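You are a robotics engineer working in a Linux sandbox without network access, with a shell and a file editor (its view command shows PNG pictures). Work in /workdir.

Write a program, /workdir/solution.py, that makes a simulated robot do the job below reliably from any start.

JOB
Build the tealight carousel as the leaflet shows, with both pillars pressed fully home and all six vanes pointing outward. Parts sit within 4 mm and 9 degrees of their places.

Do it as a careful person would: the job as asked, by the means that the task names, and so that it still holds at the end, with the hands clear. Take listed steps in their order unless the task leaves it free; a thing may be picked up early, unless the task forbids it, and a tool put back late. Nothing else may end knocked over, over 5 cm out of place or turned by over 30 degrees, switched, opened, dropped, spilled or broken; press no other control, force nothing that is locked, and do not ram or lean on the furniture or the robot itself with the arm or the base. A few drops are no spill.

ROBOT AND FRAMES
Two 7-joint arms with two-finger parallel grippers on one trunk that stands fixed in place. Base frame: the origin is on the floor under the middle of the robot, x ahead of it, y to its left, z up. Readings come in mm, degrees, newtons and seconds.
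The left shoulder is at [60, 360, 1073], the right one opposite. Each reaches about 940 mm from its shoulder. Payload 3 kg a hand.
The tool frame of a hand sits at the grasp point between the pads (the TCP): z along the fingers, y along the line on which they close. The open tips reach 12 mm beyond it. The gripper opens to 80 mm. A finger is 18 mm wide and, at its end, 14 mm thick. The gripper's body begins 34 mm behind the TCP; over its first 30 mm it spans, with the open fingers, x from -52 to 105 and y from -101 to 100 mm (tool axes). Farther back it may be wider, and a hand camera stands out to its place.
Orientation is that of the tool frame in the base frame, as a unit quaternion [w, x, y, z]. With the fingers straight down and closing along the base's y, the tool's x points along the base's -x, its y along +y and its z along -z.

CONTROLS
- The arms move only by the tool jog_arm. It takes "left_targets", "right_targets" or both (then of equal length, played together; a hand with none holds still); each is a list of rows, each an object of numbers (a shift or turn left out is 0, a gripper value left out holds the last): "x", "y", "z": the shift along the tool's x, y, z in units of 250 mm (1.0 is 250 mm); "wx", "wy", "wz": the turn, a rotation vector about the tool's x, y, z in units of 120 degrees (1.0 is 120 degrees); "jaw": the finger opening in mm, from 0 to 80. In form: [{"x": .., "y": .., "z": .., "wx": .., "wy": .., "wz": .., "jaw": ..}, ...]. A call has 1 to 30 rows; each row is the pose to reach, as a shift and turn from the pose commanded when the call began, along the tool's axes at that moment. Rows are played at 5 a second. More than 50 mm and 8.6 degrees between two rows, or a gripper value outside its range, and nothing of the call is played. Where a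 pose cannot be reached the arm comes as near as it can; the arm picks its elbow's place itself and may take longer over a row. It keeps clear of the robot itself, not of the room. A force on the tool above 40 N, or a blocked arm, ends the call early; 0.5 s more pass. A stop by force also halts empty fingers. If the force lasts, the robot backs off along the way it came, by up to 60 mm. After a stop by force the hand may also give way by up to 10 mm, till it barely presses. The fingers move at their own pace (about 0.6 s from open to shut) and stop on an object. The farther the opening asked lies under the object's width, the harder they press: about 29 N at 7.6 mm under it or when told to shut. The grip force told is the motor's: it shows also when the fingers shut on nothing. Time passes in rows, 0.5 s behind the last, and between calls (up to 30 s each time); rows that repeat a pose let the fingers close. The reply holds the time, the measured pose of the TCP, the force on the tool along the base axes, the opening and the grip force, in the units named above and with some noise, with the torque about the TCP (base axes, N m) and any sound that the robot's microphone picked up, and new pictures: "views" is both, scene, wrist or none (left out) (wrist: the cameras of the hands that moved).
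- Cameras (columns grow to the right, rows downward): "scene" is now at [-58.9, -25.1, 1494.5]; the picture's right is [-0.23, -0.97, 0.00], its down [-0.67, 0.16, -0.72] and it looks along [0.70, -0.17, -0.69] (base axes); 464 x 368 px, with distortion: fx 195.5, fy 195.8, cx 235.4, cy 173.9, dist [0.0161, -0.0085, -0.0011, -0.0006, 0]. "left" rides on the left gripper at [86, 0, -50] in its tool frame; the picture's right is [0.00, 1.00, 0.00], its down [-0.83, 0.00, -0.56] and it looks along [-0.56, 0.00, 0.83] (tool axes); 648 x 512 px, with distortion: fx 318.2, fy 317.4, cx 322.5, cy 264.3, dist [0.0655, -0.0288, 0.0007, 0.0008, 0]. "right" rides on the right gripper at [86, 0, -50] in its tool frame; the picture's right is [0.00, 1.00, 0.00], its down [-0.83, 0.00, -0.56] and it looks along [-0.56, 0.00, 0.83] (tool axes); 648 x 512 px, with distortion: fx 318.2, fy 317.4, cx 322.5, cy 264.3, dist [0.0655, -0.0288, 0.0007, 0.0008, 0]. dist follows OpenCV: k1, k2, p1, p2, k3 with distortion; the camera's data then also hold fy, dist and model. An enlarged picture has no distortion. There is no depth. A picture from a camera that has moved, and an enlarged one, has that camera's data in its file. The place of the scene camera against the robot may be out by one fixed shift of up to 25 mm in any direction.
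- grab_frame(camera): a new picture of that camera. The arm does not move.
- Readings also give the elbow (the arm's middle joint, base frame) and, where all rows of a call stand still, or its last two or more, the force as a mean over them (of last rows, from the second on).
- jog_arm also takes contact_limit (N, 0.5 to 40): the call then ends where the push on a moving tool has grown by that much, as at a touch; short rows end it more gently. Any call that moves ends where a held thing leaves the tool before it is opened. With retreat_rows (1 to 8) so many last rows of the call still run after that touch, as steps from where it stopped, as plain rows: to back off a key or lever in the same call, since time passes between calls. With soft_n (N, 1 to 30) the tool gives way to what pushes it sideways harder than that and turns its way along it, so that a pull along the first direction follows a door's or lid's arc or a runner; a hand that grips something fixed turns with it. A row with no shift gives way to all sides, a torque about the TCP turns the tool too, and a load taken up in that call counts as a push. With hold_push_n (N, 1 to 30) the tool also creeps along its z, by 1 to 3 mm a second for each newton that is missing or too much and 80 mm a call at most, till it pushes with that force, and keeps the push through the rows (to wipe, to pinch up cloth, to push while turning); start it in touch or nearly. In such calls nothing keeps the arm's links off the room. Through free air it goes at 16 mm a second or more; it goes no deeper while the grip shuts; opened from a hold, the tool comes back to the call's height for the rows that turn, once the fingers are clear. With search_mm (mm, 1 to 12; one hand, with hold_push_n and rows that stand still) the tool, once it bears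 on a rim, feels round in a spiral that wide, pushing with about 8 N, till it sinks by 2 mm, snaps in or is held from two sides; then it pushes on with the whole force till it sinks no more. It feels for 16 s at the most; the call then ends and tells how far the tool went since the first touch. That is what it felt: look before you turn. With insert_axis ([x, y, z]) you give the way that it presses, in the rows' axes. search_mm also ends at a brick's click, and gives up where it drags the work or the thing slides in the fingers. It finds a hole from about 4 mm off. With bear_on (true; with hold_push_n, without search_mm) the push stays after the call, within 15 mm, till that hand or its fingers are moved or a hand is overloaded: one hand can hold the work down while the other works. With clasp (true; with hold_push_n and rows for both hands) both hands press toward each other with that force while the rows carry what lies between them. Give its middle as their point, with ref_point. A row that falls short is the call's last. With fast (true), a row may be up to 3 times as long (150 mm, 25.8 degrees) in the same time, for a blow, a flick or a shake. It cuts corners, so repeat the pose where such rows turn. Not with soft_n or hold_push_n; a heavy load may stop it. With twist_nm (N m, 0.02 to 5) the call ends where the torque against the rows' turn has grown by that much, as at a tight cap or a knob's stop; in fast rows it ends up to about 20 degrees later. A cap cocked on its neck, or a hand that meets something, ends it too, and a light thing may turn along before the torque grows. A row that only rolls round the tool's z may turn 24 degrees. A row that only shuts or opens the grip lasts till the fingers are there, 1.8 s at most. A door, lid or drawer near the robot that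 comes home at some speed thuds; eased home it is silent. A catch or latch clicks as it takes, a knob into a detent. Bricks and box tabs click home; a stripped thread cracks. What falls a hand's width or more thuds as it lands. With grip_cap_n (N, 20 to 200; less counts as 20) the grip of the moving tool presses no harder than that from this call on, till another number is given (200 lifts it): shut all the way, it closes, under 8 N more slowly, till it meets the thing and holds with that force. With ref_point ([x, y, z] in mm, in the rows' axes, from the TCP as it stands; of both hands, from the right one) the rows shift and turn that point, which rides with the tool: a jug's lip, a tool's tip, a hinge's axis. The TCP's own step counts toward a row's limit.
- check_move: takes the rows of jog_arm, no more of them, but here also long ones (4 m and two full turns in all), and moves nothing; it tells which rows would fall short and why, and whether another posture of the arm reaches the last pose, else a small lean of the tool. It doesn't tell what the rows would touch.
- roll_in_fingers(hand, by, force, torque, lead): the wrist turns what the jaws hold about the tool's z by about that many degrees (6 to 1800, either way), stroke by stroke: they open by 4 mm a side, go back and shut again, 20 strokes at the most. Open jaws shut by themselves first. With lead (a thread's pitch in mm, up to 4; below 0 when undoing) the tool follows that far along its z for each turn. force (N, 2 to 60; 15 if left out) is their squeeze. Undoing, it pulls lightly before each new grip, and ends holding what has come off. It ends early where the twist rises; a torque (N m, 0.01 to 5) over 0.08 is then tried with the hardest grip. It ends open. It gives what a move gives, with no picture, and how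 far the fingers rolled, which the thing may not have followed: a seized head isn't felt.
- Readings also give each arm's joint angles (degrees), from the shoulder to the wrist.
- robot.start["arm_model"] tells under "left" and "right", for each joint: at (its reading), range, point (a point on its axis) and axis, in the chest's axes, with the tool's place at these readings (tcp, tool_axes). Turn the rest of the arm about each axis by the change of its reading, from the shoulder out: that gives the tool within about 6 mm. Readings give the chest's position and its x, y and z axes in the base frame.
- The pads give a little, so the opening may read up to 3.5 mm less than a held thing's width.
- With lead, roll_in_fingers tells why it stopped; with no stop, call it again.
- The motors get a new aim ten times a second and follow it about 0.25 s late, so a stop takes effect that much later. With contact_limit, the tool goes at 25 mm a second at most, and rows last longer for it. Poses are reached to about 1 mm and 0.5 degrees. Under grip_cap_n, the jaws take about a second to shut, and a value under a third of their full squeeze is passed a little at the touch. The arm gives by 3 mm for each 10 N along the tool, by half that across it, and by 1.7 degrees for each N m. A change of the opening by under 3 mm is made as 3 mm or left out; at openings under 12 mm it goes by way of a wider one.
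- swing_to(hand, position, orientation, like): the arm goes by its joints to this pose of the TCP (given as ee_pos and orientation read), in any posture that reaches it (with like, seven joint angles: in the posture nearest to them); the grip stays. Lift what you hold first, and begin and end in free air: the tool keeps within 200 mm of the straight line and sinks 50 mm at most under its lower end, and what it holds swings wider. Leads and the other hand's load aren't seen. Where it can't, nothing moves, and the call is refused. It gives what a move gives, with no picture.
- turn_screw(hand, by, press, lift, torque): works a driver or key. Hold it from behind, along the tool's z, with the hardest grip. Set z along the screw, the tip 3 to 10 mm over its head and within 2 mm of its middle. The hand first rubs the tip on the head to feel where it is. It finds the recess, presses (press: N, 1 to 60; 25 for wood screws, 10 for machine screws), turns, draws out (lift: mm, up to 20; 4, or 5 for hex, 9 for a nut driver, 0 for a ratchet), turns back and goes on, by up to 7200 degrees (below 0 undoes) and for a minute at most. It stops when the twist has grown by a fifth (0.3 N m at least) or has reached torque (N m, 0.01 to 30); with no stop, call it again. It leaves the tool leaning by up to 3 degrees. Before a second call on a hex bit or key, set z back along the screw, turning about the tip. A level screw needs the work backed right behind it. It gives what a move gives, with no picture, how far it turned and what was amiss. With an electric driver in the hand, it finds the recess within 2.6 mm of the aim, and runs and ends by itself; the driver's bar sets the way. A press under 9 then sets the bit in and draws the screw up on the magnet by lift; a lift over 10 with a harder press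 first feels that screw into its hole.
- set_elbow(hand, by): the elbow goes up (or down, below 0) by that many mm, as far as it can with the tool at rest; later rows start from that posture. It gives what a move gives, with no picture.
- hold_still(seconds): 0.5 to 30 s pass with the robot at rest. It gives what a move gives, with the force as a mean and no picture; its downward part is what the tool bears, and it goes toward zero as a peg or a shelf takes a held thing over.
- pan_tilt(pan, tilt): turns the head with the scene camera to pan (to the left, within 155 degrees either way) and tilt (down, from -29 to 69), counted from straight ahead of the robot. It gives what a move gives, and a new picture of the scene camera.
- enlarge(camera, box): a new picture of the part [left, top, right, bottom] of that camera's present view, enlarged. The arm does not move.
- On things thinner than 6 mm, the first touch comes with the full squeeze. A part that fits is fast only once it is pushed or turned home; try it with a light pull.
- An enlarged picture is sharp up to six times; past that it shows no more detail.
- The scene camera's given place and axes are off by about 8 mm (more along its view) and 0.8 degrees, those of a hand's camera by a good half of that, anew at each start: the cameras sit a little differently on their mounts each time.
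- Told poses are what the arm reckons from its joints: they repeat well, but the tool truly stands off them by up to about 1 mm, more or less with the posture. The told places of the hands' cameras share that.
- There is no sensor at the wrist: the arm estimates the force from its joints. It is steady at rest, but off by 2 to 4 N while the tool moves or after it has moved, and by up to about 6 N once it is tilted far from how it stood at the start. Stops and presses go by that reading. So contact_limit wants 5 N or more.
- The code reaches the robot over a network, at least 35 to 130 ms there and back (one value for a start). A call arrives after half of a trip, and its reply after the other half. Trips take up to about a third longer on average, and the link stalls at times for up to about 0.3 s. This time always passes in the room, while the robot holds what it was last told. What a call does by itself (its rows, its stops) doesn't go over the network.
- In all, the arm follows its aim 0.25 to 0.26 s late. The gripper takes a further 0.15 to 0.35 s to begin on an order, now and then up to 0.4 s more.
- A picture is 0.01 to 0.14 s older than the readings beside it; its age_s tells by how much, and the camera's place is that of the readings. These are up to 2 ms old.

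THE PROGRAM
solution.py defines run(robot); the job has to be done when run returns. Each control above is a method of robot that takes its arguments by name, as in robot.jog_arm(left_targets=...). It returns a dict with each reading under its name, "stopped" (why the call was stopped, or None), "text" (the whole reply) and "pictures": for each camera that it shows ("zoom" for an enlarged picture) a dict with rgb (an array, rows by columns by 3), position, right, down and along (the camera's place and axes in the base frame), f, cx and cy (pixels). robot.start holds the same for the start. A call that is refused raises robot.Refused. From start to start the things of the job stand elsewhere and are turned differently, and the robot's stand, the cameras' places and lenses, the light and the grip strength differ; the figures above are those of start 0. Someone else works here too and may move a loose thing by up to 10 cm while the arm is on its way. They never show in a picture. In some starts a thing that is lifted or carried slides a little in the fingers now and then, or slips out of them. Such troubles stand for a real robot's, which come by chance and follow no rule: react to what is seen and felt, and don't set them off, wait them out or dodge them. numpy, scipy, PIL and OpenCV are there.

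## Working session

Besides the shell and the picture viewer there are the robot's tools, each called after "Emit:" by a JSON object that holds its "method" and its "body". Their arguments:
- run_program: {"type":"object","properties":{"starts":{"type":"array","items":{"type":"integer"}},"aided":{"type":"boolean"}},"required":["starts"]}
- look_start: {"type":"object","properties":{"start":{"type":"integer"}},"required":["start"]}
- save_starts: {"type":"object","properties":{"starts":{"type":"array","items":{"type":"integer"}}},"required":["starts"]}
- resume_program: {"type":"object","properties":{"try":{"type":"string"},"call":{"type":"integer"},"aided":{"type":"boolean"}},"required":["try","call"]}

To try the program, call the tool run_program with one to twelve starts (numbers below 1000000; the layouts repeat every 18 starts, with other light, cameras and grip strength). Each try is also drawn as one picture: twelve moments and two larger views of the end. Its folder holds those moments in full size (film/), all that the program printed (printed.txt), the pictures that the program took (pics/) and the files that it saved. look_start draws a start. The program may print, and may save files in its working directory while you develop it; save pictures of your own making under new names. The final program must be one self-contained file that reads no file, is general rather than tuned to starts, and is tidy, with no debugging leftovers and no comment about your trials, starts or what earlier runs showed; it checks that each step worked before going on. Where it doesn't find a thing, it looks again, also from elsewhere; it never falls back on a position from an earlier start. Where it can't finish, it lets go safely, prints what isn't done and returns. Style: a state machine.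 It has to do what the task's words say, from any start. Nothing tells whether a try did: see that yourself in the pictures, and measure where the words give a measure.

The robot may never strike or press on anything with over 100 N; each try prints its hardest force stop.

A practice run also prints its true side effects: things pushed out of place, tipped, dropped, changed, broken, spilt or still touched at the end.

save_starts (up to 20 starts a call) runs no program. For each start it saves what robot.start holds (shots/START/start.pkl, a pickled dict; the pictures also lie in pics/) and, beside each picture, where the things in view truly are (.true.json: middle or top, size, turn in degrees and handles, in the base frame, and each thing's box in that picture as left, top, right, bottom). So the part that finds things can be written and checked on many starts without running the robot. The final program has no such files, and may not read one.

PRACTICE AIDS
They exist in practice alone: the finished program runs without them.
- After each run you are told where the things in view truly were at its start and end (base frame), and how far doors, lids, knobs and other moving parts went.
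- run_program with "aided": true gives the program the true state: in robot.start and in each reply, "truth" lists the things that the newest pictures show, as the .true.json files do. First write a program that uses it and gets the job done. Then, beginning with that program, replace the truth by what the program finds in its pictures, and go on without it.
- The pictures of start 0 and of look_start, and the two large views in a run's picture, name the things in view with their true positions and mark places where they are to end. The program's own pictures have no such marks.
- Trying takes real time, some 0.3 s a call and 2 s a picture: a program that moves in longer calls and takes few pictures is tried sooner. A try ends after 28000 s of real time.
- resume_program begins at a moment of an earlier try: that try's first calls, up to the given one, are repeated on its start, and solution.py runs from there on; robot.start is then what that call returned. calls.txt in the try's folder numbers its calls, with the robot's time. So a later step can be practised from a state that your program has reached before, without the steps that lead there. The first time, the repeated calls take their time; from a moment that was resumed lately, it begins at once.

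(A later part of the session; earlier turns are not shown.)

```bash
cd /workdir; cat src/e_arm.py src/f_cell.py
```

```text
# ---------------------------------------------------------------------------------------------------------------------
# Kinematics
# ---------------------------------------------------------------------------------------------------------------------

JOINT_MARGIN = 6.0


def tube(start, end, radius):
    pose = shift(start) @ inverse(levelled(end - start))
    return lathe([(radius, 0), (radius, length(end - start))], corners=12, pose=pose)


class Arm:
    """One arm. A posture is an array of its seven joint angles."""

    def __init__(self, model, chest):
        self.axes, self.points = unit(np.array(model["axis"]) @ chest[:3, :3].T), carry(chest, model["point"])
        self.zero, self.tool = np.array(model["at"]), chest @ frame(*model["tool_axes"], model["tcp"])
        low, high = np.array(model["range"]).T
        self.low, self.high = low + JOINT_MARGIN, high - JOINT_MARGIN
        self.twists = np.zeros((7, 4, 4))
        self.twists[:, :3, :3] = np.cross(np.eye(3), self.axes[:, None])
        self.twists[:, :3, 3] = np.cross(self.points, self.axes)
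        shoulder, _, upper, elbow, wrist = self.points[:5]
        inward, bend = self.axes[5] * -np.sign(shoulder[1]), self.axes[3]
        back = self.axes[4] * np.sign(self.axes[4] @ (elbow - wrist))
        self.shapes = {
            2: Shape("upper arm", [tube(shoulder, upper, 75), tube(elbow - 115 * bend, elbow + 115 * bend, 65)]),
            4: Shape("forearm", [tube(wrist + 400 * back, wrist + 170 * back, 66),
                                 tube(wrist + 75 * inward + 240 * back, wrist + 75 * inward, 52),
                                 tube(wrist - 58 * inward, wrist + 135 * inward, 58)]),
            5: Shape("wrist", [tube(wrist, self.points[6] - 107 * self.tool[:3, 2], 58)])}
        self.easy = np.array([0, 20, 0, 90, 0, 70, (low[6] + high[6]) / 2])
        self.spread = np.array([120, 120, 50, 120, 110, 110, 220.0])
        samples = self.easy + RANDOM.uniform(-1, 1, (60000, 7)) * (70, 60, 50, 75, 150, 105, 160)
        samples = samples[(samples > self.low).all(1) & (samples < self.high).all(1)]
        tools = self.forward(samples)
        useful = (tools[:, 0, 3] > 350) & (np.abs(tools[:, 2, 3] - 930) < 280) & (tools[:, 2, 2] < 0.7)
        self.samples = samples[useful]
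        self.index = cKDTree(self.features(tools[useful], self.strain(self.samples)))

    @staticmethod
    def features(tools, strain):
        return np.column_stack([origin(tools) / 250, tools[:, :3, 0], tools[:, :3, 2], 0.5 * np.sqrt(strain)])

    def strain(self, postures):
        """How awkward each posture is: about 0.3 for an easy one, and 1 more next to a joint's limit."""
        room = np.minimum(postures - self.low, self.high - postures)
        return (np.square((postures - self.easy) / self.spread) + np.exp(-room / 8)).sum(-1)

    def links(self, postures):
        """How each link has moved from where the model tells it."""
        a = np.radians(postures - self.zero)[..., None, None]
        moves = HERE + np.sin(a) * self.twists + (1 - np.cos(a)) * (self.twists @ self.twists)
        for i in range(1, 7):
            moves[..., i, :, :] = moves[..., i - 1, :, :] @ moves[..., i, :, :]
        return moves

    def forward(self, postures):
        return self.links(postures)[..., 6, :, :] @ self.tool

    def joints(self, moves):
        return (moves[..., :3, :3] @ self.points[..., None])[..., 0] + origin(moves)

    def solids(self, postures):
        moves = self.links(postures)
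        return joined([shape.solids.at(moves[..., link, :, :]) for link, shape in self.shapes.items()])

    def bodies(self, posture):
        moves = self.links(posture)
        return [Body(shape, moves[link]) for link, shape in self.shapes.items()]

    def may_reach(self, tools):
        """False for tool poses that are surely too far away."""
        local = np.einsum("ki,kij->kj", self.points[0] - origin(tools), tools[:, :3, :3])
        return np.hypot(length(local[:, :2]) - 88, local[:, 2] + 210) < 724

    def solve(self, tools, postures=None, rounds=16):
        """Postures for the tool poses and whether they reach them: easy ones, or those next to the postures given."""
        ease = postures is None
        if ease:
            postures = self.samples[self.index.query(self.features(tools, np.zeros(len(tools))), eps=0.3)[1]]
        weights = np.array([1, 1, 1, 5, 5, 5.0])
        for i in range(rounds):
            moves = self.links(postures)
            now = moves[:, 6] @ self.tool
            error = step_between(now, tools) * weights
            axes = (moves[..., :3, :3] @ self.axes[..., None])[..., 0]
            levers = np.radians(np.cross(axes, origin(now)[:, None] - self.joints(moves)))
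            slopes = np.concatenate([levers, axes], axis=-1) * weights
            relief = np.zeros_like(postures)
            if ease and i < rounds - 4:
                push = np.exp((postures - self.high) / 8) - np.exp((self.low - postures) / 8)
                relief = np.clip(-1500 * (postures - self.easy) / self.spread ** 2 - 40 * push, -12, 12)
            wanted = error * (150 / np.maximum(length(error), 150))[:, None] - (relief[:, None] @ slopes)[:, 0]
            damped = slopes.swapaxes(1, 2) @ slopes + 0.1 * np.eye(6)
            step = relief + (slopes @ np.linalg.solve(damped, wanted[..., None]))[..., 0]
            postures = np.clip(postures + step * (25 / np.maximum(np.abs(step).max(1), 25))[:, None], self.low, self.high)
        return postures, length(step_between(self.forward(postures), tools) * weights) < 1.0
# ---------------------------------------------------------------------------------------------------------------------
# The robot at its bench: readings, moves and pictures
# ---------------------------------------------------------------------------------------------------------------------

CAMERA_PLACE = np.array([86.0, 0, -50])
DOWNWARD = frame(-X, Y, -Z)
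TRAVEL_GAP = 14.0


class Mishap(Exception):
    """A step didn't work out. The state machine takes stock and tries anew."""


class NoWay(Mishap):
    """A move couldn't be begun."""


def camera_turn(picture):
    return frame(picture["right"], picture["down"], picture["along"])


class Hand:
    """A gripper with its arm and its camera."""

    def __init__(self, name, start):
        self.name = name
        self.arm = Arm(start["arm_model"][name], frame(*start["chest axes"], start["chest position"]))
        self.side = np.sign(self.arm.points[0, 1])
        self.lens = {key: value for key, value in start["pictures"][name].items() if key != "rgb"}
        self.frame_size = np.array(start["pictures"][name]["rgb"].shape[1::-1])
        self.mount = inverse(self.arm.tool) @ camera_turn(self.lens)
        self.mount[:3, 3] = CAMERA_PLACE
        self.mount_error, self.cast = HERE, np.zeros(2)
        self.load, self.grip_width = None, 0.0
        self.read(start)

    def read(self, reply):
        w, x, y, z = reply[f"{self.name}_orientation"]
        self.tool = frame(*Rotation.from_quat([x, y, z, w]).as_matrix().T, reply[f"{self.name}_ee_pos"])
        self.posture, self.force = np.array(reply[f"{self.name}_joint angles"]), np.array(reply[f"{self.name}_ft_force"])
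        self.opening = reply[f"{self.name}_width"]
        if self.load:
            self.load.pose = self.tool @ inverse(self.grip)

    def take(self, load):
        """Notes that the hand holds the load where that now is."""
        self.load, self.grip_width, load.grip = load, self.opening, inverse(load.pose) @ self.tool

    def drop(self):
        self.load.grip = self.load = None

    @property
    def grip(self):
        return self.load.grip

    @property
    def camera(self):
        return self.tool @ self.mount @ self.mount_error

    def bodies(self, camera=True):
        return [Body(hand_shape(round(self.opening), camera), self.tool)] + self.arm.bodies(self.posture)

    def solids(self, postures, openings=None):
        """The arm, the hand and, unless openings are given, the present load, in each posture."""
        tools = self.arm.forward(postures)
        groups = [hand_solids(tools, self.opening if openings is None else openings), self.arm.solids(postures)]
        if self.load and openings is None:
            groups.append(self.load.shape.solids.at(tools @ inverse(self.grip)))
        return joined(groups)

    def window(self, points):
        """The box of the camera's picture that holds the points."""
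        local = carry(inverse(self.camera), points)
        plane = np.clip(local[:, :2] / np.maximum(local[:, 2:], 10), -1.1, 1.1)
        plane *= 1 + np.polyval([self.lens["dist"][1], self.lens["dist"][0], 0], np.square(plane).sum(1))[:, None]
        pixels = np.clip(plane * self.lens["f"] + (self.lens["cx"], self.lens["cy"]), 0, self.frame_size)
        size = self.frame_size * np.clip(((np.ptp(pixels, axis=0) + 16) / self.frame_size).max(), 1 / 6, 1)
        low = np.clip((pixels.min(0) + pixels.max(0) - size) / 2, 0, self.frame_size - size)
        return np.concatenate([low, low + size]).astype(int).tolist()


def effort(a, b):
    return length((a - b) * (2, 2, 1.5, 1.5, 0.8, 0.8, 0.5))


def legs(arm, start, end):
    """The stops on a swing between two postures, so that the tool doesn't stray or sink far within any leg."""
    points = origin(arm.forward(np.linspace(start, end, 20)))
    straying = length(points - np.linspace(points[0], points[-1], 20)).max()
    if straying < 150 and points[:, 2].min() > points[[0, -1], 2].min() - 35:
        return [end] if effort(start, end) > 0.3 else []
    return legs(arm, start, (start + end) / 2) + legs(arm, (start + end) / 2, end)


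def way_stations(arm, ends, count):
    """Postures that may lie on a way between the two ends: above or beside either, or high up between them."""
    near, between = np.repeat(ends, count, 0), ends[0] + RANDOM.uniform(0, 1, (count, 1)) * (ends[1] - ends[0])
    rises = np.tile(np.linspace(40, 280, count), 2)[:, None]
    above = (shift(rises * RANDOM.uniform((-0.4, -0.2, 1), (0, 0.2, 1), (2 * count, 3))
                   - np.outer(RANDOM.choice([0, 0, 70], 2 * count), X)) @ arm.forward(near)
             @ shift(np.outer(RANDOM.choice([0, 0, 60], 2 * count), -Z)))
    beside = nudged(arm.forward(near), RANDOM.uniform(-1, 1, (2 * count, 6)) * (80, 110, 40, 12, 12, 12)
                    + (-50, 0, 40, 0, 0, 0))
    high = arm.forward(between)
    high[:, :3, 3] = origin(high) * Y + RANDOM.uniform((480, -150, 950), (700, 150, 1200), (count, 3))
    postures, reached = arm.solve(np.concatenate([above, beside, high]), np.concatenate([near, near, between]))
    return postures[reached]


class Cell:
    """The robot, and what it knows of the things around it."""

    def __init__(self, robot):
        self.robot = robot
        self.left, self.right = self.hands = Hand("left", robot.start), Hand("right", robot.start)
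        self.fixtures, self.parts, self.top, self.settled = [], [], None, False

    def other(self, hand):
        return self.left if hand is self.right else self.right

    def scene(self, *but):
        return [body for body in self.fixtures + self.parts if body not in but]

    def at_rest(self, *but):
        """What stands or lies on the bench."""
        return self.scene(self.left.load, self.right.load, *but)

    def stands_in_hole(self, part):
        bearers = [body.solids for body in self.at_rest(part) if body.shape in (RACKS, BASE, HUB)]
        return clearances(part.shape.solids.at(part.pose[None]), joined(bearers)).min() < -3

    def gap(self, hand):
        """How far the hand and its load are from the things at rest and from the other hand."""
        movers = joined([body.solids for body in hand.bodies()[:1] + [hand.load] if body]).at(HERE[None])
        other = self.other(hand)
        return clearances(movers, joined([body.solids for body in self.at_rest()] + [other.solids(other.posture)])).min()

    def call(self, control, **arguments):
        try:
            reply = getattr(self.robot, control)(**arguments)
        except self.robot.Refused as refusal:
            raise NoWay(f"{control} was refused: {refusal}") from None
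        self.settled = control == "hold_still"
        for hand in self.hands:
            hand.read(reply)
        for hand in self.hands:
            if hand.load and hand.opening < 0.6 < hand.grip_width - 0.4:
                self.parts.remove(hand.load)
                hand.drop()
                raise Mishap(f"the {hand.name} hand has lost its load")
        return reply

    def settle(self):
        if not self.settled:
            self.call("hold_still", seconds=0.5)

    def set_jaws(self, hand, opening):
        for _ in range(2):
            self.call("jog_arm", **{f"{hand.name}_targets": [{"jaw": float(opening)}] * 4})
            if hand.opening > opening - 1.5 and (opening == 0 or hand.opening < opening + 3.5):
                break

    def slide(self, hand, goal, stride=20.0, **guards):
        """Moves the tool straight to the goal, by the stride in each row. Returns why it stopped short, if it did."""
        step = step_between(hand.tool, goal)
        count = min(int(max(length(step[:3]) / stride, length(step[3:]) / 7)) + 1, 29)
        return self.jog(hand, nudged(hand.tool, np.outer([*range(1, count + 1), count], step / count)), **guards)

    def jog(self, hand, tools, **guards):
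        rows = step_between(HERE, inverse(hand.tool) @ tools) / np.repeat([250, 120], 3)
        rows = [dict(zip(("x", "y", "z", "wx", "wy", "wz"), row)) for row in rows.tolist()]
        return self.call("jog_arm", **{f"{hand.name}_targets": rows}, **guards)["stopped"]

    def press_down(self, hand, force, pull, rows):
        """Bears down with the force for so many rows, while the tool is shifted sideways by the pull."""
        tools = shift(np.outer(np.linspace(0, 1, rows), pull)) @ hand.tool
        return self.jog(hand, tools, hold_push_n=force, insert_axis=(-Z @ hand.tool[:3, :3]).tolist())

    def slide_freely(self, hand, goal, stride=20.0, **guards):
        stopped = self.slide(hand, goal, stride, **guards)
        if stopped or length(origin(goal) - origin(hand.tool)) > 6:
            raise Mishap(f"the {hand.name} hand was held up: {stopped}")

    def clear_posture(self, hand, tool):
        """A posture with the tool at this pose, or above it where that is too near to things; None if there is none."""
        postures, usable = hand.arm.solve(shift(np.outer((0, 50, 100, 160, 220), Z)) @ tool)
        for body in self.at_rest():
            usable &= clearances(hand.solids(postures), body.solids, 25.0).min(1) >= 25
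        return postures[usable.argmax()] if usable.any() else None

    def park(self, hand):
        posture = self.clear_posture(hand, shift((610 if hand.load else 540, hand.side * 440, 1060)) @ DOWNWARD)
        if posture is not None:
            self.swing(hand, self.way(hand, posture))

    def travel(self, hand, posture, *further):
        """Brings the arm into the posture. The other one, if empty, makes room for that and for the further postures."""
        other = self.other(hand)
        gap = clearances(hand.solids(np.array([posture, *further])), other.solids(other.posture), 30.0).min()
        if gap < 25 and not other.load:
            self.park(other)
        elif gap < 0:
            raise NoWay(f"the {other.name} hand is in the way")
        try:
            stops = self.way(hand, posture)
        except NoWay:
            if other.load:
                raise
            self.park(other)
            stops = self.way(hand, posture)
        self.swing(hand, stops)

    def try_travel(self, hand, posture):
        try:
            self.travel(hand, posture)
        except NoWay:
            return False
        return True

    def swing(self, hand, stops):
        """Takes the arm through the postures. Where the robot won't swing, the tool is jogged along the same line."""
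        for stop in stops:
            tool = hand.arm.forward(stop)
            orientation = np.roll(Rotation.from_matrix(tool[:3, :3]).as_quat(), 1)
            for share in (0.25, 0.4, 0.6, 1):
                try:
                    stopped = self.call("swing_to", hand=hand.name, position=origin(tool).tolist(),
                                        orientation=orientation.tolist(), like=stop.tolist())["stopped"]
                    break
                except NoWay:
                    end = hand.posture + share * (stop - hand.posture)
                    count = min(int(effort(hand.posture, end) / 3) + 2, 30)
                    stopped = self.jog(hand, hand.arm.forward(np.linspace(hand.posture, end, count + 1)[1:]))
                if stopped:
                    break
            if stopped or length(origin(tool) - origin(hand.tool)) > 5:
                raise Mishap(f"the {hand.name} arm was held up: {stopped}")

    def way(self, hand, goal):
        """The postures of a short way to the goal that keeps the travel gap, or what gap its ends have."""
        arm, other = hand.arm, self.other(hand)
        others = joined([body.solids for body in self.at_rest()] + [other.solids(other.posture)])
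        ends = np.array([arm.solve(hand.tool[None], hand.posture[None])[0][0], goal])
        needed = clearances(hand.solids(ends), others, TRAVEL_GAP).min(0) - 1.5
        front = min(carry(self.fixtures[1].pose, BENCH.corners)[:, 0].min() + 30 if hand.load else 0,
                    origin(arm.forward(ends))[:, 0].min() - 5)

        def clear(postures):
            over_bench = origin(arm.forward(postures))[:, 0] > front
            return over_bench & (clearances(hand.solids(postures), others, TRAVEL_GAP) >= needed).all(1)

        def passable(a, b):
            return clear(np.linspace(a, b, int(effort(a, b) / 2.5) + 3)).all()

        if passable(*ends):
            return legs(arm, *ends)
        for count in (6, 10, 16, 24):
            stops = way_stations(arm, ends, count)
            stops = np.concatenate([ends, stops[clear(stops)]])
            i, j = np.triu_indices(len(stops), 1)
            for share in (0.5, 0.2, 0.8):
                hopeful = clear(stops[i] + share * (stops[j] - stops[i]))
                i, j = i[hopeful], j[hopeful]
            costs = np.zeros((len(stops), len(stops)))
            costs[i, j] = costs[j, i] = effort(stops[i], stops[j]) + 12
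            for _ in range(60):
                onward = csgraph.dijkstra(costs, indices=1, return_predecessors=True)[1]
                path = [0]
                while onward[path[-1]] >= 0:
                    path.append(onward[path[-1]])
                blocked = [(i, j) for i, j in itertools.pairwise(path) if not passable(stops[i], stops[j])]
                if not blocked:
                    break
                for i, j in blocked:
                    costs[i, j] = costs[j, i] = 0
            if len(path) > 1 and not blocked:
                return [leg for i, j in itertools.pairwise(path) for leg in legs(arm, stops[i], stops[j])]
        raise NoWay(f"no free way for the {hand.name} arm")

    def look(self, hand, points=None):
        """A picture from the hand's camera, enlarged to these points if any are given."""
        self.settle()
        box_ = [0, 0, *hand.frame_size.tolist()] if points is None else hand.window(points)
        picture = self.robot.enlarge(camera=hand.name, box=box_)["pictures"]["zoom"]
        # The picture's axes tell the tool's orientation more finely than the readings do.
        hand.tool[:3, :3] = camera_turn(picture)[:3, :3] @ hand.mount[:3, :3].T
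        if hand.load:
            hand.load.pose = hand.tool @ inverse(hand.grip)
        return View(picture, hand.camera, hand.name, hand.cast, hand.bodies(False)[:1] + self.other(hand).bodies())
```

```bash
cd /workdir; cat src/g_planner.py
```

```text
# ---------------------------------------------------------------------------------------------------------------------
# Planning: grasps, and the way of a part from where it lies to its seat
# ---------------------------------------------------------------------------------------------------------------------

PLAY, BACK_OFF, LIFT, DRAG_LIFT = 12.0, 55.0, 40.0, 15.0
STOP_COST, SWAP_COST, BLOCKED = 2.5, 3.5, 100.0


class Grasps:
    """The ways to hold a shape: tool poses in its frame, each of which stands for its copies turned by the spins."""

    def __init__(self, shape, spins, *fans):
        poses, widths, costs = (np.concatenate(column) for column in zip(*fans))
        hands = hand_solids(poses, widths + 2)
        beyond_pads = [1, 2, *range(4, len(hands.halves))]
        hands = Solids(hands.poses[:, beyond_pads], hands.halves[beyond_pads], hands.roundings[beyond_pads])
        fits = clearances(hands, shape.solids).min(1) > 2
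        self.shape, self.spins = shape, spins
        self.poses, self.widths, self.costs = poses[fits], widths[fits], costs[fits]

    def every(self, spins):
        return (spins @ self.poses[:, None]).reshape(-1, 4, 4)

    def beside(self, grip, width, spins):
        """The cost of each grasp in each spin for a second hand, while the first holds the shape by the grip."""
        tools = self.every(spins)
        costs = np.full(len(tools), np.inf)
        apart = angle(tools[:, :3, 2], grip[:3, 2])
        keep = apart > 65
        hands = hand_solids(tools[keep], np.repeat(self.widths, len(spins))[keep] + PLAY)
        gaps = clearances(hands, hand_solids(grip, width + PLAY), 20.0)
        costs[keep] = crowding(gaps - 4, 0) + np.square((apart[keep] - 115) / 60)
        return costs.reshape(len(self.poses), -1)

    def swaps(self):
        spins = self.spins[::max(1, len(self.spins) // 8)]
        return np.array([self.beside(grip, width, spins).min(1) for grip, width in zip(self.poses, self.widths)])

    def on_table(self, grips, widths, rest):
        """The cost of each grip while the shape lies in this rest on an empty table."""
        tools = rest @ grips
        table = Solids(shift([(0, 0, -50.0)]), np.array([[999, 999, 50.0]]), np.zeros(1))
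        lean = angle(tools[:, :3, 2], -Z)
        return np.where(lean < 50, crowding(clearances(hand_solids(tools, widths + PLAY), table), 1.5) + lean / 90, np.inf)


def fan(point, closing, ahead, width, pitches, cost=0.0, depth=3.5):
    """Grasps with the pads' point at this depth on the given point, pitched about the line on which they close."""
    upright = frame(np.cross(closing, ahead), closing, ahead, point)
    poses = (upright @ about(Y, np.array(pitches, float)) @ shift(-depth * Z))[:, None] @ about(Z, np.array([0, 180.0]))
    poses = poses.reshape(-1, 4, 4)
    return poses, np.full(len(poses), float(width)), np.full(len(poses), cost)


def round_fan(height, width, pitches, cost=0.0, depth=3.5):
    return fan(height * Z, Y, -Z, width, pitches, cost, depth)


def stem_fan(x, up, pitches, cost):
    return fan((x, 0, 6.4 + up), Y, -up * Z, 6.5, pitches, cost, 6.5)


ALL_ROUND = about(Z, np.arange(0, 360, 15.0))
GRASPS = {grasps.shape: grasps for grasps in (
    Grasps(TEALIGHT, ALL_ROUND,
           round_fan(12, 38, (0, 10, 20, 30), 0.2, 8), round_fan(13.5, 38, (20, 30, 40), 0.5, 8),
           round_fan(8.5, 38, range(0, 46, 15), 0, 6), round_fan(6, 38, range(75, 181, 15), 0.3, 7)),
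    Grasps(TURNTABLE, ALL_ROUND,
           round_fan(192, 5.6, range(0, 91, 15)), round_fan(150, 5.6, range(45, 121, 25), 0.3),
           round_fan(100, 14, range(45, 121, 25), 0.3)),
    Grasps(TREE, ALL_ROUND,
           round_fan(34, 21, range(0, 91, 10), 0, 7), round_fan(18.5, 26.8, range(30, 121, 15), 0.1, 6),
           round_fan(47, 14.8, range(0, 61, 15), 2.0, 7)),
    Grasps(PILLAR, ALL_ROUND,
           round_fan(124, 19, range(0, 91, 15)), round_fan(95, 16, range(45, 121, 25), 0.4),
           round_fan(45, 16, range(60, 121, 30), 0.6)),
    Grasps(BEAM, np.concatenate([about(Z, np.array([0, 180.0])) @ flip for flip in (HERE, shift(BEAM_TOP * Z) @ about(X, 180.0))]),
           fan((37, 0, 7.5), Y, -Z, 21.6, range(-20, 21, 10), 0, 7.5), fan((30, 0, 7.5), Y, -Z, 21.6, (-10, 0, 10), 0.1, 7.5),
           fan((45, 0, 7.5), Y, -Z, 21.6, (-10, 0, 10), 0.2, 7.5), fan((37, 2, 5), Z, -Y, 10, (-20, 0, 20), 0.3, 6),
           fan((-37, 2, 5), Z, -Y, 10, (-20, 0, 20), 0.3, 6)),
    Grasps(FINIAL, ALL_ROUND, round_fan(9.5, 18, range(0, 46, 10), 0, 6), round_fan(8.5, 18, range(55, 136, 20), 0.2, 7.5)),
    Grasps(HUB, ALL_ROUND, round_fan(26, 16, range(0, 41, 10), 0, 5), round_fan(9, 58, range(0, 181, 20), 0.5, 6)),
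    Grasps(VANE, HERE[None],
           *(stem_fan(x, 1, range(-45, 46, 15), cost) for x, cost in ((5, 0.1), (12, 0), (19, 0.3))),
           stem_fan(14, -1, (-30, -15, 0, 15, 30), 0.2),
           *(fan((18, 0.5 * side, 6.4), Z, -side * Y, 12.8, range(-45, 46, 15), 0.1, 7.5) for side in (1, -1)),
           *(fan(carry(BLADE, (x, 0, 0))[0], BLADE[:3, 2], -X, 1.8, pitches, 0.5)
             for x, pitches in ((72, range(-90, 91, 15)), (56, (-90, -75, -60, 60, 75, 90))))))}

# Points within the flat parts, over which a fingertip can bear on them.
DRAG_SPOTS = {TEALIGHT: circle(9, 7, corners=8), HUB: circle(16, 8, corners=8), VANE: [(3, 0, 6.3), (10, 0, 6.3)],
              BEAM: [(x, 0, 5) for x in (-30, -15, 15, 30)]}


def crowding(gaps, least):
    """A cost for small gaps; a gap under the least one blocks the way."""
    lack = np.maximum(least - gaps, 0).sum(-1)
    return np.maximum(np.exp(-np.maximum(gaps, least) / 2.5) - 0.04, 0).sum(-1) + 2 * lack + BLOCKED * (lack > 0)


Pick = namedtuple("Pick", "cost hand part approach grip width opening posture")
Move = namedtuple("Move", "cost pose posture")
Swap = namedtuple("Swap", "cost grip width giver taker")
Drag = namedtuple("Drag", "cost touch pull")


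def no_pick(part):
    return Pick(np.inf, None, part, *[None] * 5)


def backed(tools, by=BACK_OFF):
    return tools @ shift(np.multiply.outer(by, -Z))


def about_pads(rotvecs):
    return shift(7 * Z) @ turn(rotvecs) @ shift(-7 * Z)


def raised(poses, by=LIFT):
    return shift(np.multiply.outer(by, Z)) @ poses


def fingertips_on(points, turns):
    """Tool poses, turned like this, in which the shut fingers touch the points with their lowest spot."""
    tips = carry(turns, [(side * x, y, z) for x, z in PAD_EDGE for side in (-1, 1) for y in (-9, 9)])
    weights = np.exp(tips[..., 2:].min(1, keepdims=True) - tips[..., 2:])
    return shift(points - (weights * tips).sum(1) / weights.sum(1)) @ turns


class Planner:
    def __init__(self, cell):
        self.cell, self.failures, self.last_costs = cell, [], {}

    def worth_a_try(self, hand, tools):
        palm = carry(tools, list(itertools.product((-20, 20), (-101, 101), (-34, -200))))
        return hand.arm.may_reach(tools) & (palm[..., 2].min(1) > self.cell.top - 20)

    def reach(self, hand, tools, widths, but=(), lift=LIFT):
        """The cost of working at each tool pose, with its ways in and out, and the arm's postures there."""
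        postures, usable = np.zeros((len(tools), 7)), self.worth_a_try(hand, tools)
        if usable.any():
            postures[usable], usable[usable.copy()] = hand.arm.solve(tools[usable])
        costs = np.where(usable, 0.6 * hand.arm.strain(postures), np.inf)
        bodies = self.cell.at_rest(*but)
        others = joined([body.solids for body in bodies])
        least = np.concatenate([[-2.5 if body.may_be_brushed else 1.0] * len(body.shape.lumps) for body in bodies])
        gaps = np.full((len(tools), len(least)), 99.0)
        ways = [tools, backed(tools, 18), backed(tools, BACK_OFF), raised(tools, lift / 2), raised(tools, lift)]
        for i, way in enumerate(ways):
            k = np.flatnonzero(np.isfinite(costs))
            if len(k):
                movers = hand_solids(way[k], widths[k] + PLAY)
                if i % 2 == 0:
                    moved, reached = hand.arm.solve(way[k], postures[k], 6 if i else 0)
                    costs[k[~reached]] = np.inf
                    movers = joined([movers, hand.arm.solids(moved)])
                gaps[k] = np.minimum(gaps[k], clearances(movers, others, 12.0) - (0, 0, 3, 0, 1)[i])
                costs[(gaps < least - 15).any(1)] = np.inf
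        return costs + crowding(gaps, least), postures

    def follow(self, hand, postures, way, opening, part):
        """The cost of going on from each posture through its tool poses of the way, in touch with the part."""
        others, costs = joined([body.solids for body in self.cell.at_rest(part)]), 0
        for tools in way:
            postures, reached = hand.arm.solve(tools, postures)
            gaps = clearances(hand.solids(postures, opening), others)
            costs += np.where(reached & (gaps.min(1) > 0.5), hand.arm.strain(postures) + crowding(gaps, 0), np.inf)
        return costs / len(way)

    def seat_costs(self, hand, goals, grips, widths, lift):
        """For each grip and goal pose of the part, the cost of setting it there and the arm's posture."""
        tools = (goals @ grips[:, None]).reshape(-1, 4, 4)
        costs, postures = self.reach(hand, tools, np.repeat(widths, len(goals)), lift=lift)
        costs += np.where(widths < 3, 6, 0).repeat(len(goals)) + angle(tools[:, :3, 2], -Z) / 90
        return costs.reshape(len(grips), -1), postures.reshape(len(grips), -1, 7)

    def outlook(self, shape, goal, lift):
        """For each hand and grasp, the cost of the rest of the way to the goal; and the same for each rest on the table."""
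        grasps, cell = GRASPS[shape], self.cell
        direct = {hand: self.seat_costs(hand, goal @ grasps.spins, grasps.poses, grasps.widths, lift)[0].min(1)
                  for hand in cell.hands}
        rests = self.rests(shape)
        tables = np.array([grasps.on_table(grasps.every(grasps.spins), np.repeat(grasps.widths, len(grasps.spins)), rest)
                           .reshape(len(grasps.poses), -1).min(1) for rest in rests]).reshape(len(rests), len(grasps.poses))
        held = dict(direct)
        for _ in range(4):
            lying = (tables + grasps.costs + np.minimum(*held.values())).min(1, initial=np.inf)
            for hand in cell.hands:
                held[hand] = np.min([direct[hand], STOP_COST + (tables + lying[:, None]).min(0, initial=np.inf),
                                     SWAP_COST + (grasps.swaps + grasps.costs + held[cell.other(hand)]).min(1)], 0)
        return held, lying

    @staticmethod
    def rests(shape):
        """The poses in which the shape can be put down without rolling off or toppling."""
        return [] if shape is TURNTABLE else shape.usual

    def pick(self, hand, part, onward):
        """The best way for the hand to pick the part up, given the cost of the onward way with each grasp.

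        In a tight spot the grasp is varied by a spin about the part's axis, a pitch and a lesser depth, and the hand
        may come with a roll and a twist against it, for the part turns into line as the fingers shut.
        """
        grasps = GRASPS[part.shape]
        plain, racked = grasps.every(grasps.spins), self.cell.stands_in_hole(part)
        is_round = grasps.spins is ALL_ROUND
        limits = np.array([8 * is_round, 7, 3, 14 if racked else 40 if part.shape is TREE else 22, 0 if racked or is_round else 35])

        def rated(index, variations, count):
            spin, pitch, less, roll, twist = variations.T
            grips = backed(about(Z, spin) @ plain[index] @ about_pads(np.outer(pitch, Y)), np.abs(less))
            approaches = grips @ about_pads(np.outer(roll, X) + np.outer(twist, Z))
            tools, kind = part.pose @ approaches, index // len(grasps.spins)
            costs = (grasps.costs + onward)[kind] + np.square(variations / (99, 30, 2.2, 8 if racked else 14, 20)).sum(1)
            costs += angle(tools[:, :3, 2], -Z) / 90
            for failed in self.failures:
                costs += 3 * np.exp(-np.square(step_between(failed, tools) / 25).sum(1))
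            k = np.flatnonzero((costs < BLOCKED) & self.worth_a_try(hand, tools))
            k = k[np.argsort(costs[k] + RANDOM.exponential(1.0, len(k)))[:count]]
            openings = grasps.widths[kind] + (np.abs(roll) + np.abs(twist)) / 2.5
            reaching, postures = self.reach(hand, tools[k], openings[k], [part])
            return [(Pick(costs[i] + cost, hand, part, approaches[i], grips[i], grasps.widths[kind[i]], openings[i], posture),
                     index[i], variations[i]) for i, cost, posture in zip(k, reaching, postures) if cost < np.inf]

        picks = rated(np.arange(len(plain)), np.zeros((len(plain), 5)), 500)
        if min((pick.cost for pick, _, _ in picks), default=np.inf) > onward.min() + 1.5:
            picks += rated(RANDOM.integers(len(plain), size=8000), RANDOM.uniform(-1, 1, (8000, 5)) * limits, 900)
            for size in (0.5, 0.35, 0.25, 0.15) if picks else ():
                picks = sorted(picks, key=lambda entry: entry[0].cost)[:30]
                index, variations = (np.repeat([entry[i] for entry in picks], 10, 0) for i in (1, 2))
                picks += rated(index, np.clip(variations + RANDOM.normal(size=variations.shape) * size * limits,
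                                              -limits, limits), 300)
        return min((pick for pick, _, _ in picks), key=lambda pick: pick.cost, default=no_pick(part))

    def best_pick(self, part, held):
        best = no_pick(part)
        for hand in sorted(held, key=lambda hand: held[hand].min()):
            if held[hand].min() + 1 < best.cost:
                best = min(best, self.pick(hand, part, held[hand]), key=lambda pick: pick.cost)
        return best

    def next_pick(self, parts, goals, held):
        """The pick of that part which it would be worst to leave till the others have gone to their goals."""
        cell, later = self.cell, {}
        for part in parts if len(parts) > 1 else ():
            key = (part, *origin(part.pose).round(-1))
            if key not in self.last_costs:
                now, cell.parts = cell.parts, [body for body in cell.parts if body is part or body not in parts]
                cell.parts += [Body(part.shape, goal) for goal in goals]
                self.last_costs[key] = min(self.best_pick(part, held).cost, BLOCKED)
                cell.parts = now
            later[part] = self.last_costs[key]
        picks = []
        for part in sorted(parts, key=lambda part: -later.get(part, 0)):
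            picks.append((self.best_pick(part, held), later.get(part, 0)))
            if picks[-1][0].cost < min(picks[-1][1] + 1, BLOCKED):
                break
        return min(picks, key=lambda entry: (entry[0].cost >= BLOCKED, entry[0].cost - entry[1]))[0]

    def seating(self, hand, goals, penalties, lift):
        """The best of the goal poses for the hand's load."""
        costs, postures = self.seat_costs(hand, goals, hand.grip[None], np.array([hand.opening]), lift)
        best = (costs[0] + penalties).argmin()
        return Move(costs[0, best] + penalties[best], goals[best], postures[0, best])

    def stop(self, hand, lying, count=1500):
        """The best place to put the hand's load down on the table, within both arms' reach."""
        cell, shape = self.cell, hand.load.shape
        rests = self.rests(shape)
        if not rests:
            return Move(np.inf, None, None)
        which = RANDOM.integers(len(rests), size=count)
        spots = RANDOM.uniform((-205, -320, 0), (0, 110, 0), (count, 3)) + origin(cell.fixtures[0].pose)
        poses = shift(spots) @ about(Z, RANDOM.uniform(0, 360, count)) @ np.array(rests)[which]
        gaps, costs = self.room(hand.load, poses)
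        costs = np.where(gaps > 8, STOP_COST + lying[which] + costs, np.inf)
        k = np.argsort(costs)[:400]
        tools = poses[k] @ hand.grip
        reaching, postures = self.reach(hand, tools, np.full(len(k), hand.opening))
        costs = costs[k] + reaching + angle(tools[:, :3, 2], -Z) / 90
        return Move(costs.min(), poses[k[costs.argmin()]], postures[costs.argmin()])

    def room(self, part, poses):
        """For each pose of the part on the table, its gap to other things and a cost for being hard to get at there."""
        cell = self.cell
        others = joined([body.solids for body in cell.at_rest(part) if body.shape is not BENCH])
        gaps = clearances(part.shape.solids.at(poses), others, 90.0)
        tall = origin(others.poses)[:, 2] > cell.top + 45
        too_far = np.maximum(length(origin(poses) - cell.right.arm.points[0]) - 760, 0)
        return gaps.min(1), np.exp(-gaps / np.where(tall, 40, 15)).sum(1) + too_far / 25

    def touches(self, hand, part, count=1500):
        """Tool poses with the fingertips on the top of a flat part, their costs and the arm's postures."""
        spots = carry(part.pose, DRAG_SPOTS[part.shape])
        for spot in spots:
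            drops = [enter for _, _, enter, leave in lumps_on_rays(spot + 50 * Z, spot[None], [part]) if enter < leave]
            spot[2] += 50 * (1 - np.min(drops))
        spins = about(Z, RANDOM.uniform(0, 360, (2, 4 * count)))
        turns = spins[0] @ about(Y, RANDOM.uniform(0, 55, 4 * count)) @ spins[1] @ DOWNWARD
        found = [np.zeros((0, 4, 4)), np.zeros(0), np.zeros((0, 7))]
        for size in (8, 5, 3, 0):
            tools = fingertips_on(spots[RANDOM.integers(len(spots), size=len(turns))], turns)
            tools = tools[self.worth_a_try(hand, tools)][:count]
            if not len(tools):
                break
            costs, postures = self.reach(hand, raised(tools, 5.0), np.full(len(tools), -PLAY))
            found = [np.concatenate(pair) for pair in zip(found, (tools, costs + angle(tools[:, :3, 2], -Z) / 30, postures))]
            turns = np.repeat(found[0][np.argsort(found[1])[:30]], 10, 0)
            turns = turn(rotvec(turn(RANDOM.normal(size=(len(turns), 3)) * size) @ turns))
        return found

    def drag(self, part, held):
        """The best way to pull a flat part, with the fingertips on its top, to where it is easier to pick up."""
        cell, start, best = self.cell, part.pose, Drag(np.inf, None, None)
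        if part.shape not in DRAG_SPOTS or cell.stands_in_hole(part):
            return best
        pulls = about(Z, RANDOM.uniform(0, 360, 300))[:, :3, 0] * RANDOM.uniform(40, 130, (300, 1))
        gaps, costs = zip(*(self.room(part, shift(share * pulls) @ start) for share in np.linspace(0, 1, 7)))
        on_table = part.centre[0] + pulls[:, 0] > cell.fixtures[0].pose[0, 3] - 205
        free = on_table & (np.min(gaps, 0) > min(gaps[0][0], 6) - 1)
        pulls = pulls[free][np.argsort(costs[-1][free] + RANDOM.exponential(2.0, free.sum()))][:20]
        for hand in cell.hands:
            tools, reaching, postures = self.touches(hand, part)
            k = np.argsort(reaching)[:min(100, (reaching < BLOCKED).sum())]
            for pull in pulls if len(k) else ():
                way = [shift(share * pull) @ tools[k] for share in np.linspace(0, 1, 9)]
                way += [raised(way[-1], DRAG_LIFT), backed(raised(way[-1], DRAG_LIFT), BACK_OFF - DRAG_LIFT)]
                costs = STOP_COST + reaching[k] + self.follow(hand, postures[k], way, 0, part) + length(pull) / 150
                if costs.min() < best.cost:
                    i, part.pose = k[costs.argmin()], shift(pull) @ start
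                    cost, part.pose = costs.min() + self.best_pick(part, held).cost, start
                    touch = inverse(start) @ tools[i]
                    best = min(best, Drag(cost, Pick(cost, hand, part, touch, touch, 0, 0, postures[i]), pull),
                               key=lambda drag: drag.cost)
        return best

    def swap(self, giver, held, count=2500):
        """The best way to pass the giver's load to the other hand."""
        cell, grasps = self.cell, GRASPS[giver.load.shape]
        taker = cell.other(giver)
        costs = (grasps.beside(giver.grip, giver.opening, grasps.spins) + (grasps.costs + held[taker])[:, None]).ravel()
        grips, widths = grasps.every(grasps.spins), np.repeat(grasps.widths, len(grasps.spins))
        tools = Rotation.random(4 * count, RANDOM).as_matrix()
        tools = tools[(tools[:, 2, 2] < 0.3) & (tools[:, 1, 2] * giver.side < 0)][:count]
        spots = RANDOM.uniform((-185, -110, 130), (-70, 90, 290), (len(tools), 3)) + origin(cell.fixtures[0].pose)
        tools, turns = shift(spots), tools
        tools[:, :3, :3] = turns
        postures, reached = giver.arm.solve(tools)
        strains = giver.arm.strain(postures) + (spots[:, 2] - cell.top) / 300
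        k = np.flatnonzero(reached & (strains < 2.2))
        others = joined([body.solids for body in cell.at_rest()])
        k = k[clearances(giver.solids(postures[k]), others, 25.0).min(1) >= 25]
        tools, postures, strains = tools[k], postures[k], strains[k]
        best = Swap(np.inf, *[None] * 4)
        for i in np.argsort(costs)[:12]:
            if SWAP_COST + costs[i] < best.cost:
                goals = tools @ inverse(giver.grip) @ grips[i]
                taking, reached = taker.arm.solve(goals)
                reached &= goals[:, 1, 2] * taker.side < 0
                totals = np.where(reached, 0.6 * (strains + taker.arm.strain(taking)), np.inf)
                k = np.argsort(totals)[:40]
                waiting, reached = taker.arm.solve(backed(goals[k]), taking[k])
                leaving, left = giver.arm.solve(backed(tools[k]), postures[k])
                movers = joined([taker.solids(at, widths[i] + PLAY) for at in (taking[k], waiting)]
                                + [giver.solids(leaving, giver.opening + PLAY)])
                gaps = np.min([clearances(movers, others, 25.0).min(1),
                               clearances(taker.arm.solids(taking[k]), giver.solids(postures[k]), 25.0).min(1),
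                               clearances(giver.arm.solids(postures[k]), taker.solids(taking[k]), 25.0).min(1)], 0)
                totals = np.where(reached & left & (gaps >= 25), SWAP_COST + costs[i] + totals[k], np.inf)
                j = totals.argmin()
                best = min(best, Swap(totals[j], grips[i], widths[i], postures[k[j]], waiting[j]), key=lambda s: s.cost)
        return best

    def spin(self, part, height, width, degrees):
        """The best way to take the part by its axis, from above at this height, and to turn it by the degrees."""
        grips, picks = ALL_ROUND @ shift(height * Z) @ DOWNWARD, []
        way = [part.pose @ about(Z, so_far) @ grips for so_far in np.linspace(0, degrees, 9)]
        for hand in self.cell.hands:
            costs, postures = self.reach(hand, way[0], np.full(len(grips), width), [part])
            costs += self.follow(hand, postures, way, width + PLAY, part)
            best = costs.argmin()
            picks.append(Pick(costs[best], hand, part, grips[best], grips[best], width, width, postures[best]))
        return min(picks, key=lambda pick: pick.cost)

    def poke(self, part, point):
        """The best way to set one tip of the shut fingers on this point of the part, from above."""
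        pitches = RANDOM.choice([0, -8, 8, -16, 16, -24, 24], 400)
        turns = about(Z, RANDOM.uniform(0, 360, 400)) @ DOWNWARD @ about(Y, pitches)
        grips, picks = fingertips_on(point, turns) @ shift(-4.5 * Y), []
        for hand in self.cell.hands:
            costs, postures = self.reach(hand, part.pose @ grips, np.full(len(grips), -PLAY), [part])
            costs += np.square(pitches / 12)
            best = costs.argmin()
            picks.append(Pick(costs[best], hand, part, grips[best], grips[best], 0, 0, postures[best]))
        return min(picks, key=lambda pick: pick.cost)

    def vantage(self, hand, points, subject, keep_clear, distance=190.0, count=4000):
        """Postures from which the hand's camera sees the points from low down, crosswise to the other hand's camera.

        The subject doesn't count as hiding them. The other arm must be free to take the postures to keep clear.
        """
        cell, other, centre = self.cell, self.cell.other(hand), points.mean(0)
        distances = distance * RANDOM.uniform(1, 2.3, count)
        sights = about(Z, RANDOM.uniform(-150, 150, count)) @ about(Y, RANDOM.uniform(12, 80, count))
        rolls = RANDOM.uniform(-40, 40, count) + RANDOM.choice([0, 0, 180], count)
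        cameras = (shift(centre) @ sights @ frame(Y, Z, X) @ shift(np.outer(-distances, Z)) @ about(Z, rolls)
                   @ about(X, RANDOM.uniform(-18, 0, count)))
        tools = cameras @ inverse(hand.mount)
        tools = tools[hand.arm.may_reach(tools) & ((tools[:, 1, 3] - centre[1]) * hand.side > 50)]
        postures, reached = hand.arm.solve(tools)
        postures = np.concatenate([hand.posture[None], postures[reached]])
        hands = [other.solids(posture) for posture in (other.posture, *keep_clear)]
        others = joined([body.solids for body in cell.at_rest()] + hands)
        usable = clearances(hand.solids(postures), others, 30.0).min(1) >= 30
        usable[0] = clearances(hand.solids(postures[:1]), joined(hands), 30.0).min() >= 25
        postures, stays = postures[usable], np.flatnonzero(usable) == 0
        cameras = hand.arm.forward(postures) @ hand.mount
        eyes = origin(cameras)
        costs = length(eyes - centre) / 250 + 0.3 * hand.arm.strain(postures) - 0.3 * stays
        costs += 1.5 * np.square(unit(eyes - centre) @ np.array([unit((origin(other.camera) - centre) * (1, 1, 0)), Z]).T).sum(1)
        screens = [body.solids for body in cell.at_rest(subject)] + [other.solids(other.posture, other.opening)]
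        for point in points:
            local = carry(inverse(cameras), point)[:, 0]
            away = local[:, :2] / np.maximum(local[:, 2:], 1)
            outside = (np.abs(away[:, 0]) > 0.85) | (away[:, 1] < -0.7) | (away[:, 1] > 0.35)
            rays = shift(point) @ inverse(levelled(eyes - point)) @ shift(6 * Z)
            ray = Solids(shift([(0, 0, distance / 2)]), np.array([[0.5, 0.5, distance / 2]]), np.zeros(1))
            hidden = clearances(ray.at(rays), joined(screens), 1.0).min(1) < 0
            costs += np.where(outside, 6, 4 * hidden) / len(points)
        return postures[np.argsort(costs)[:3]]
```

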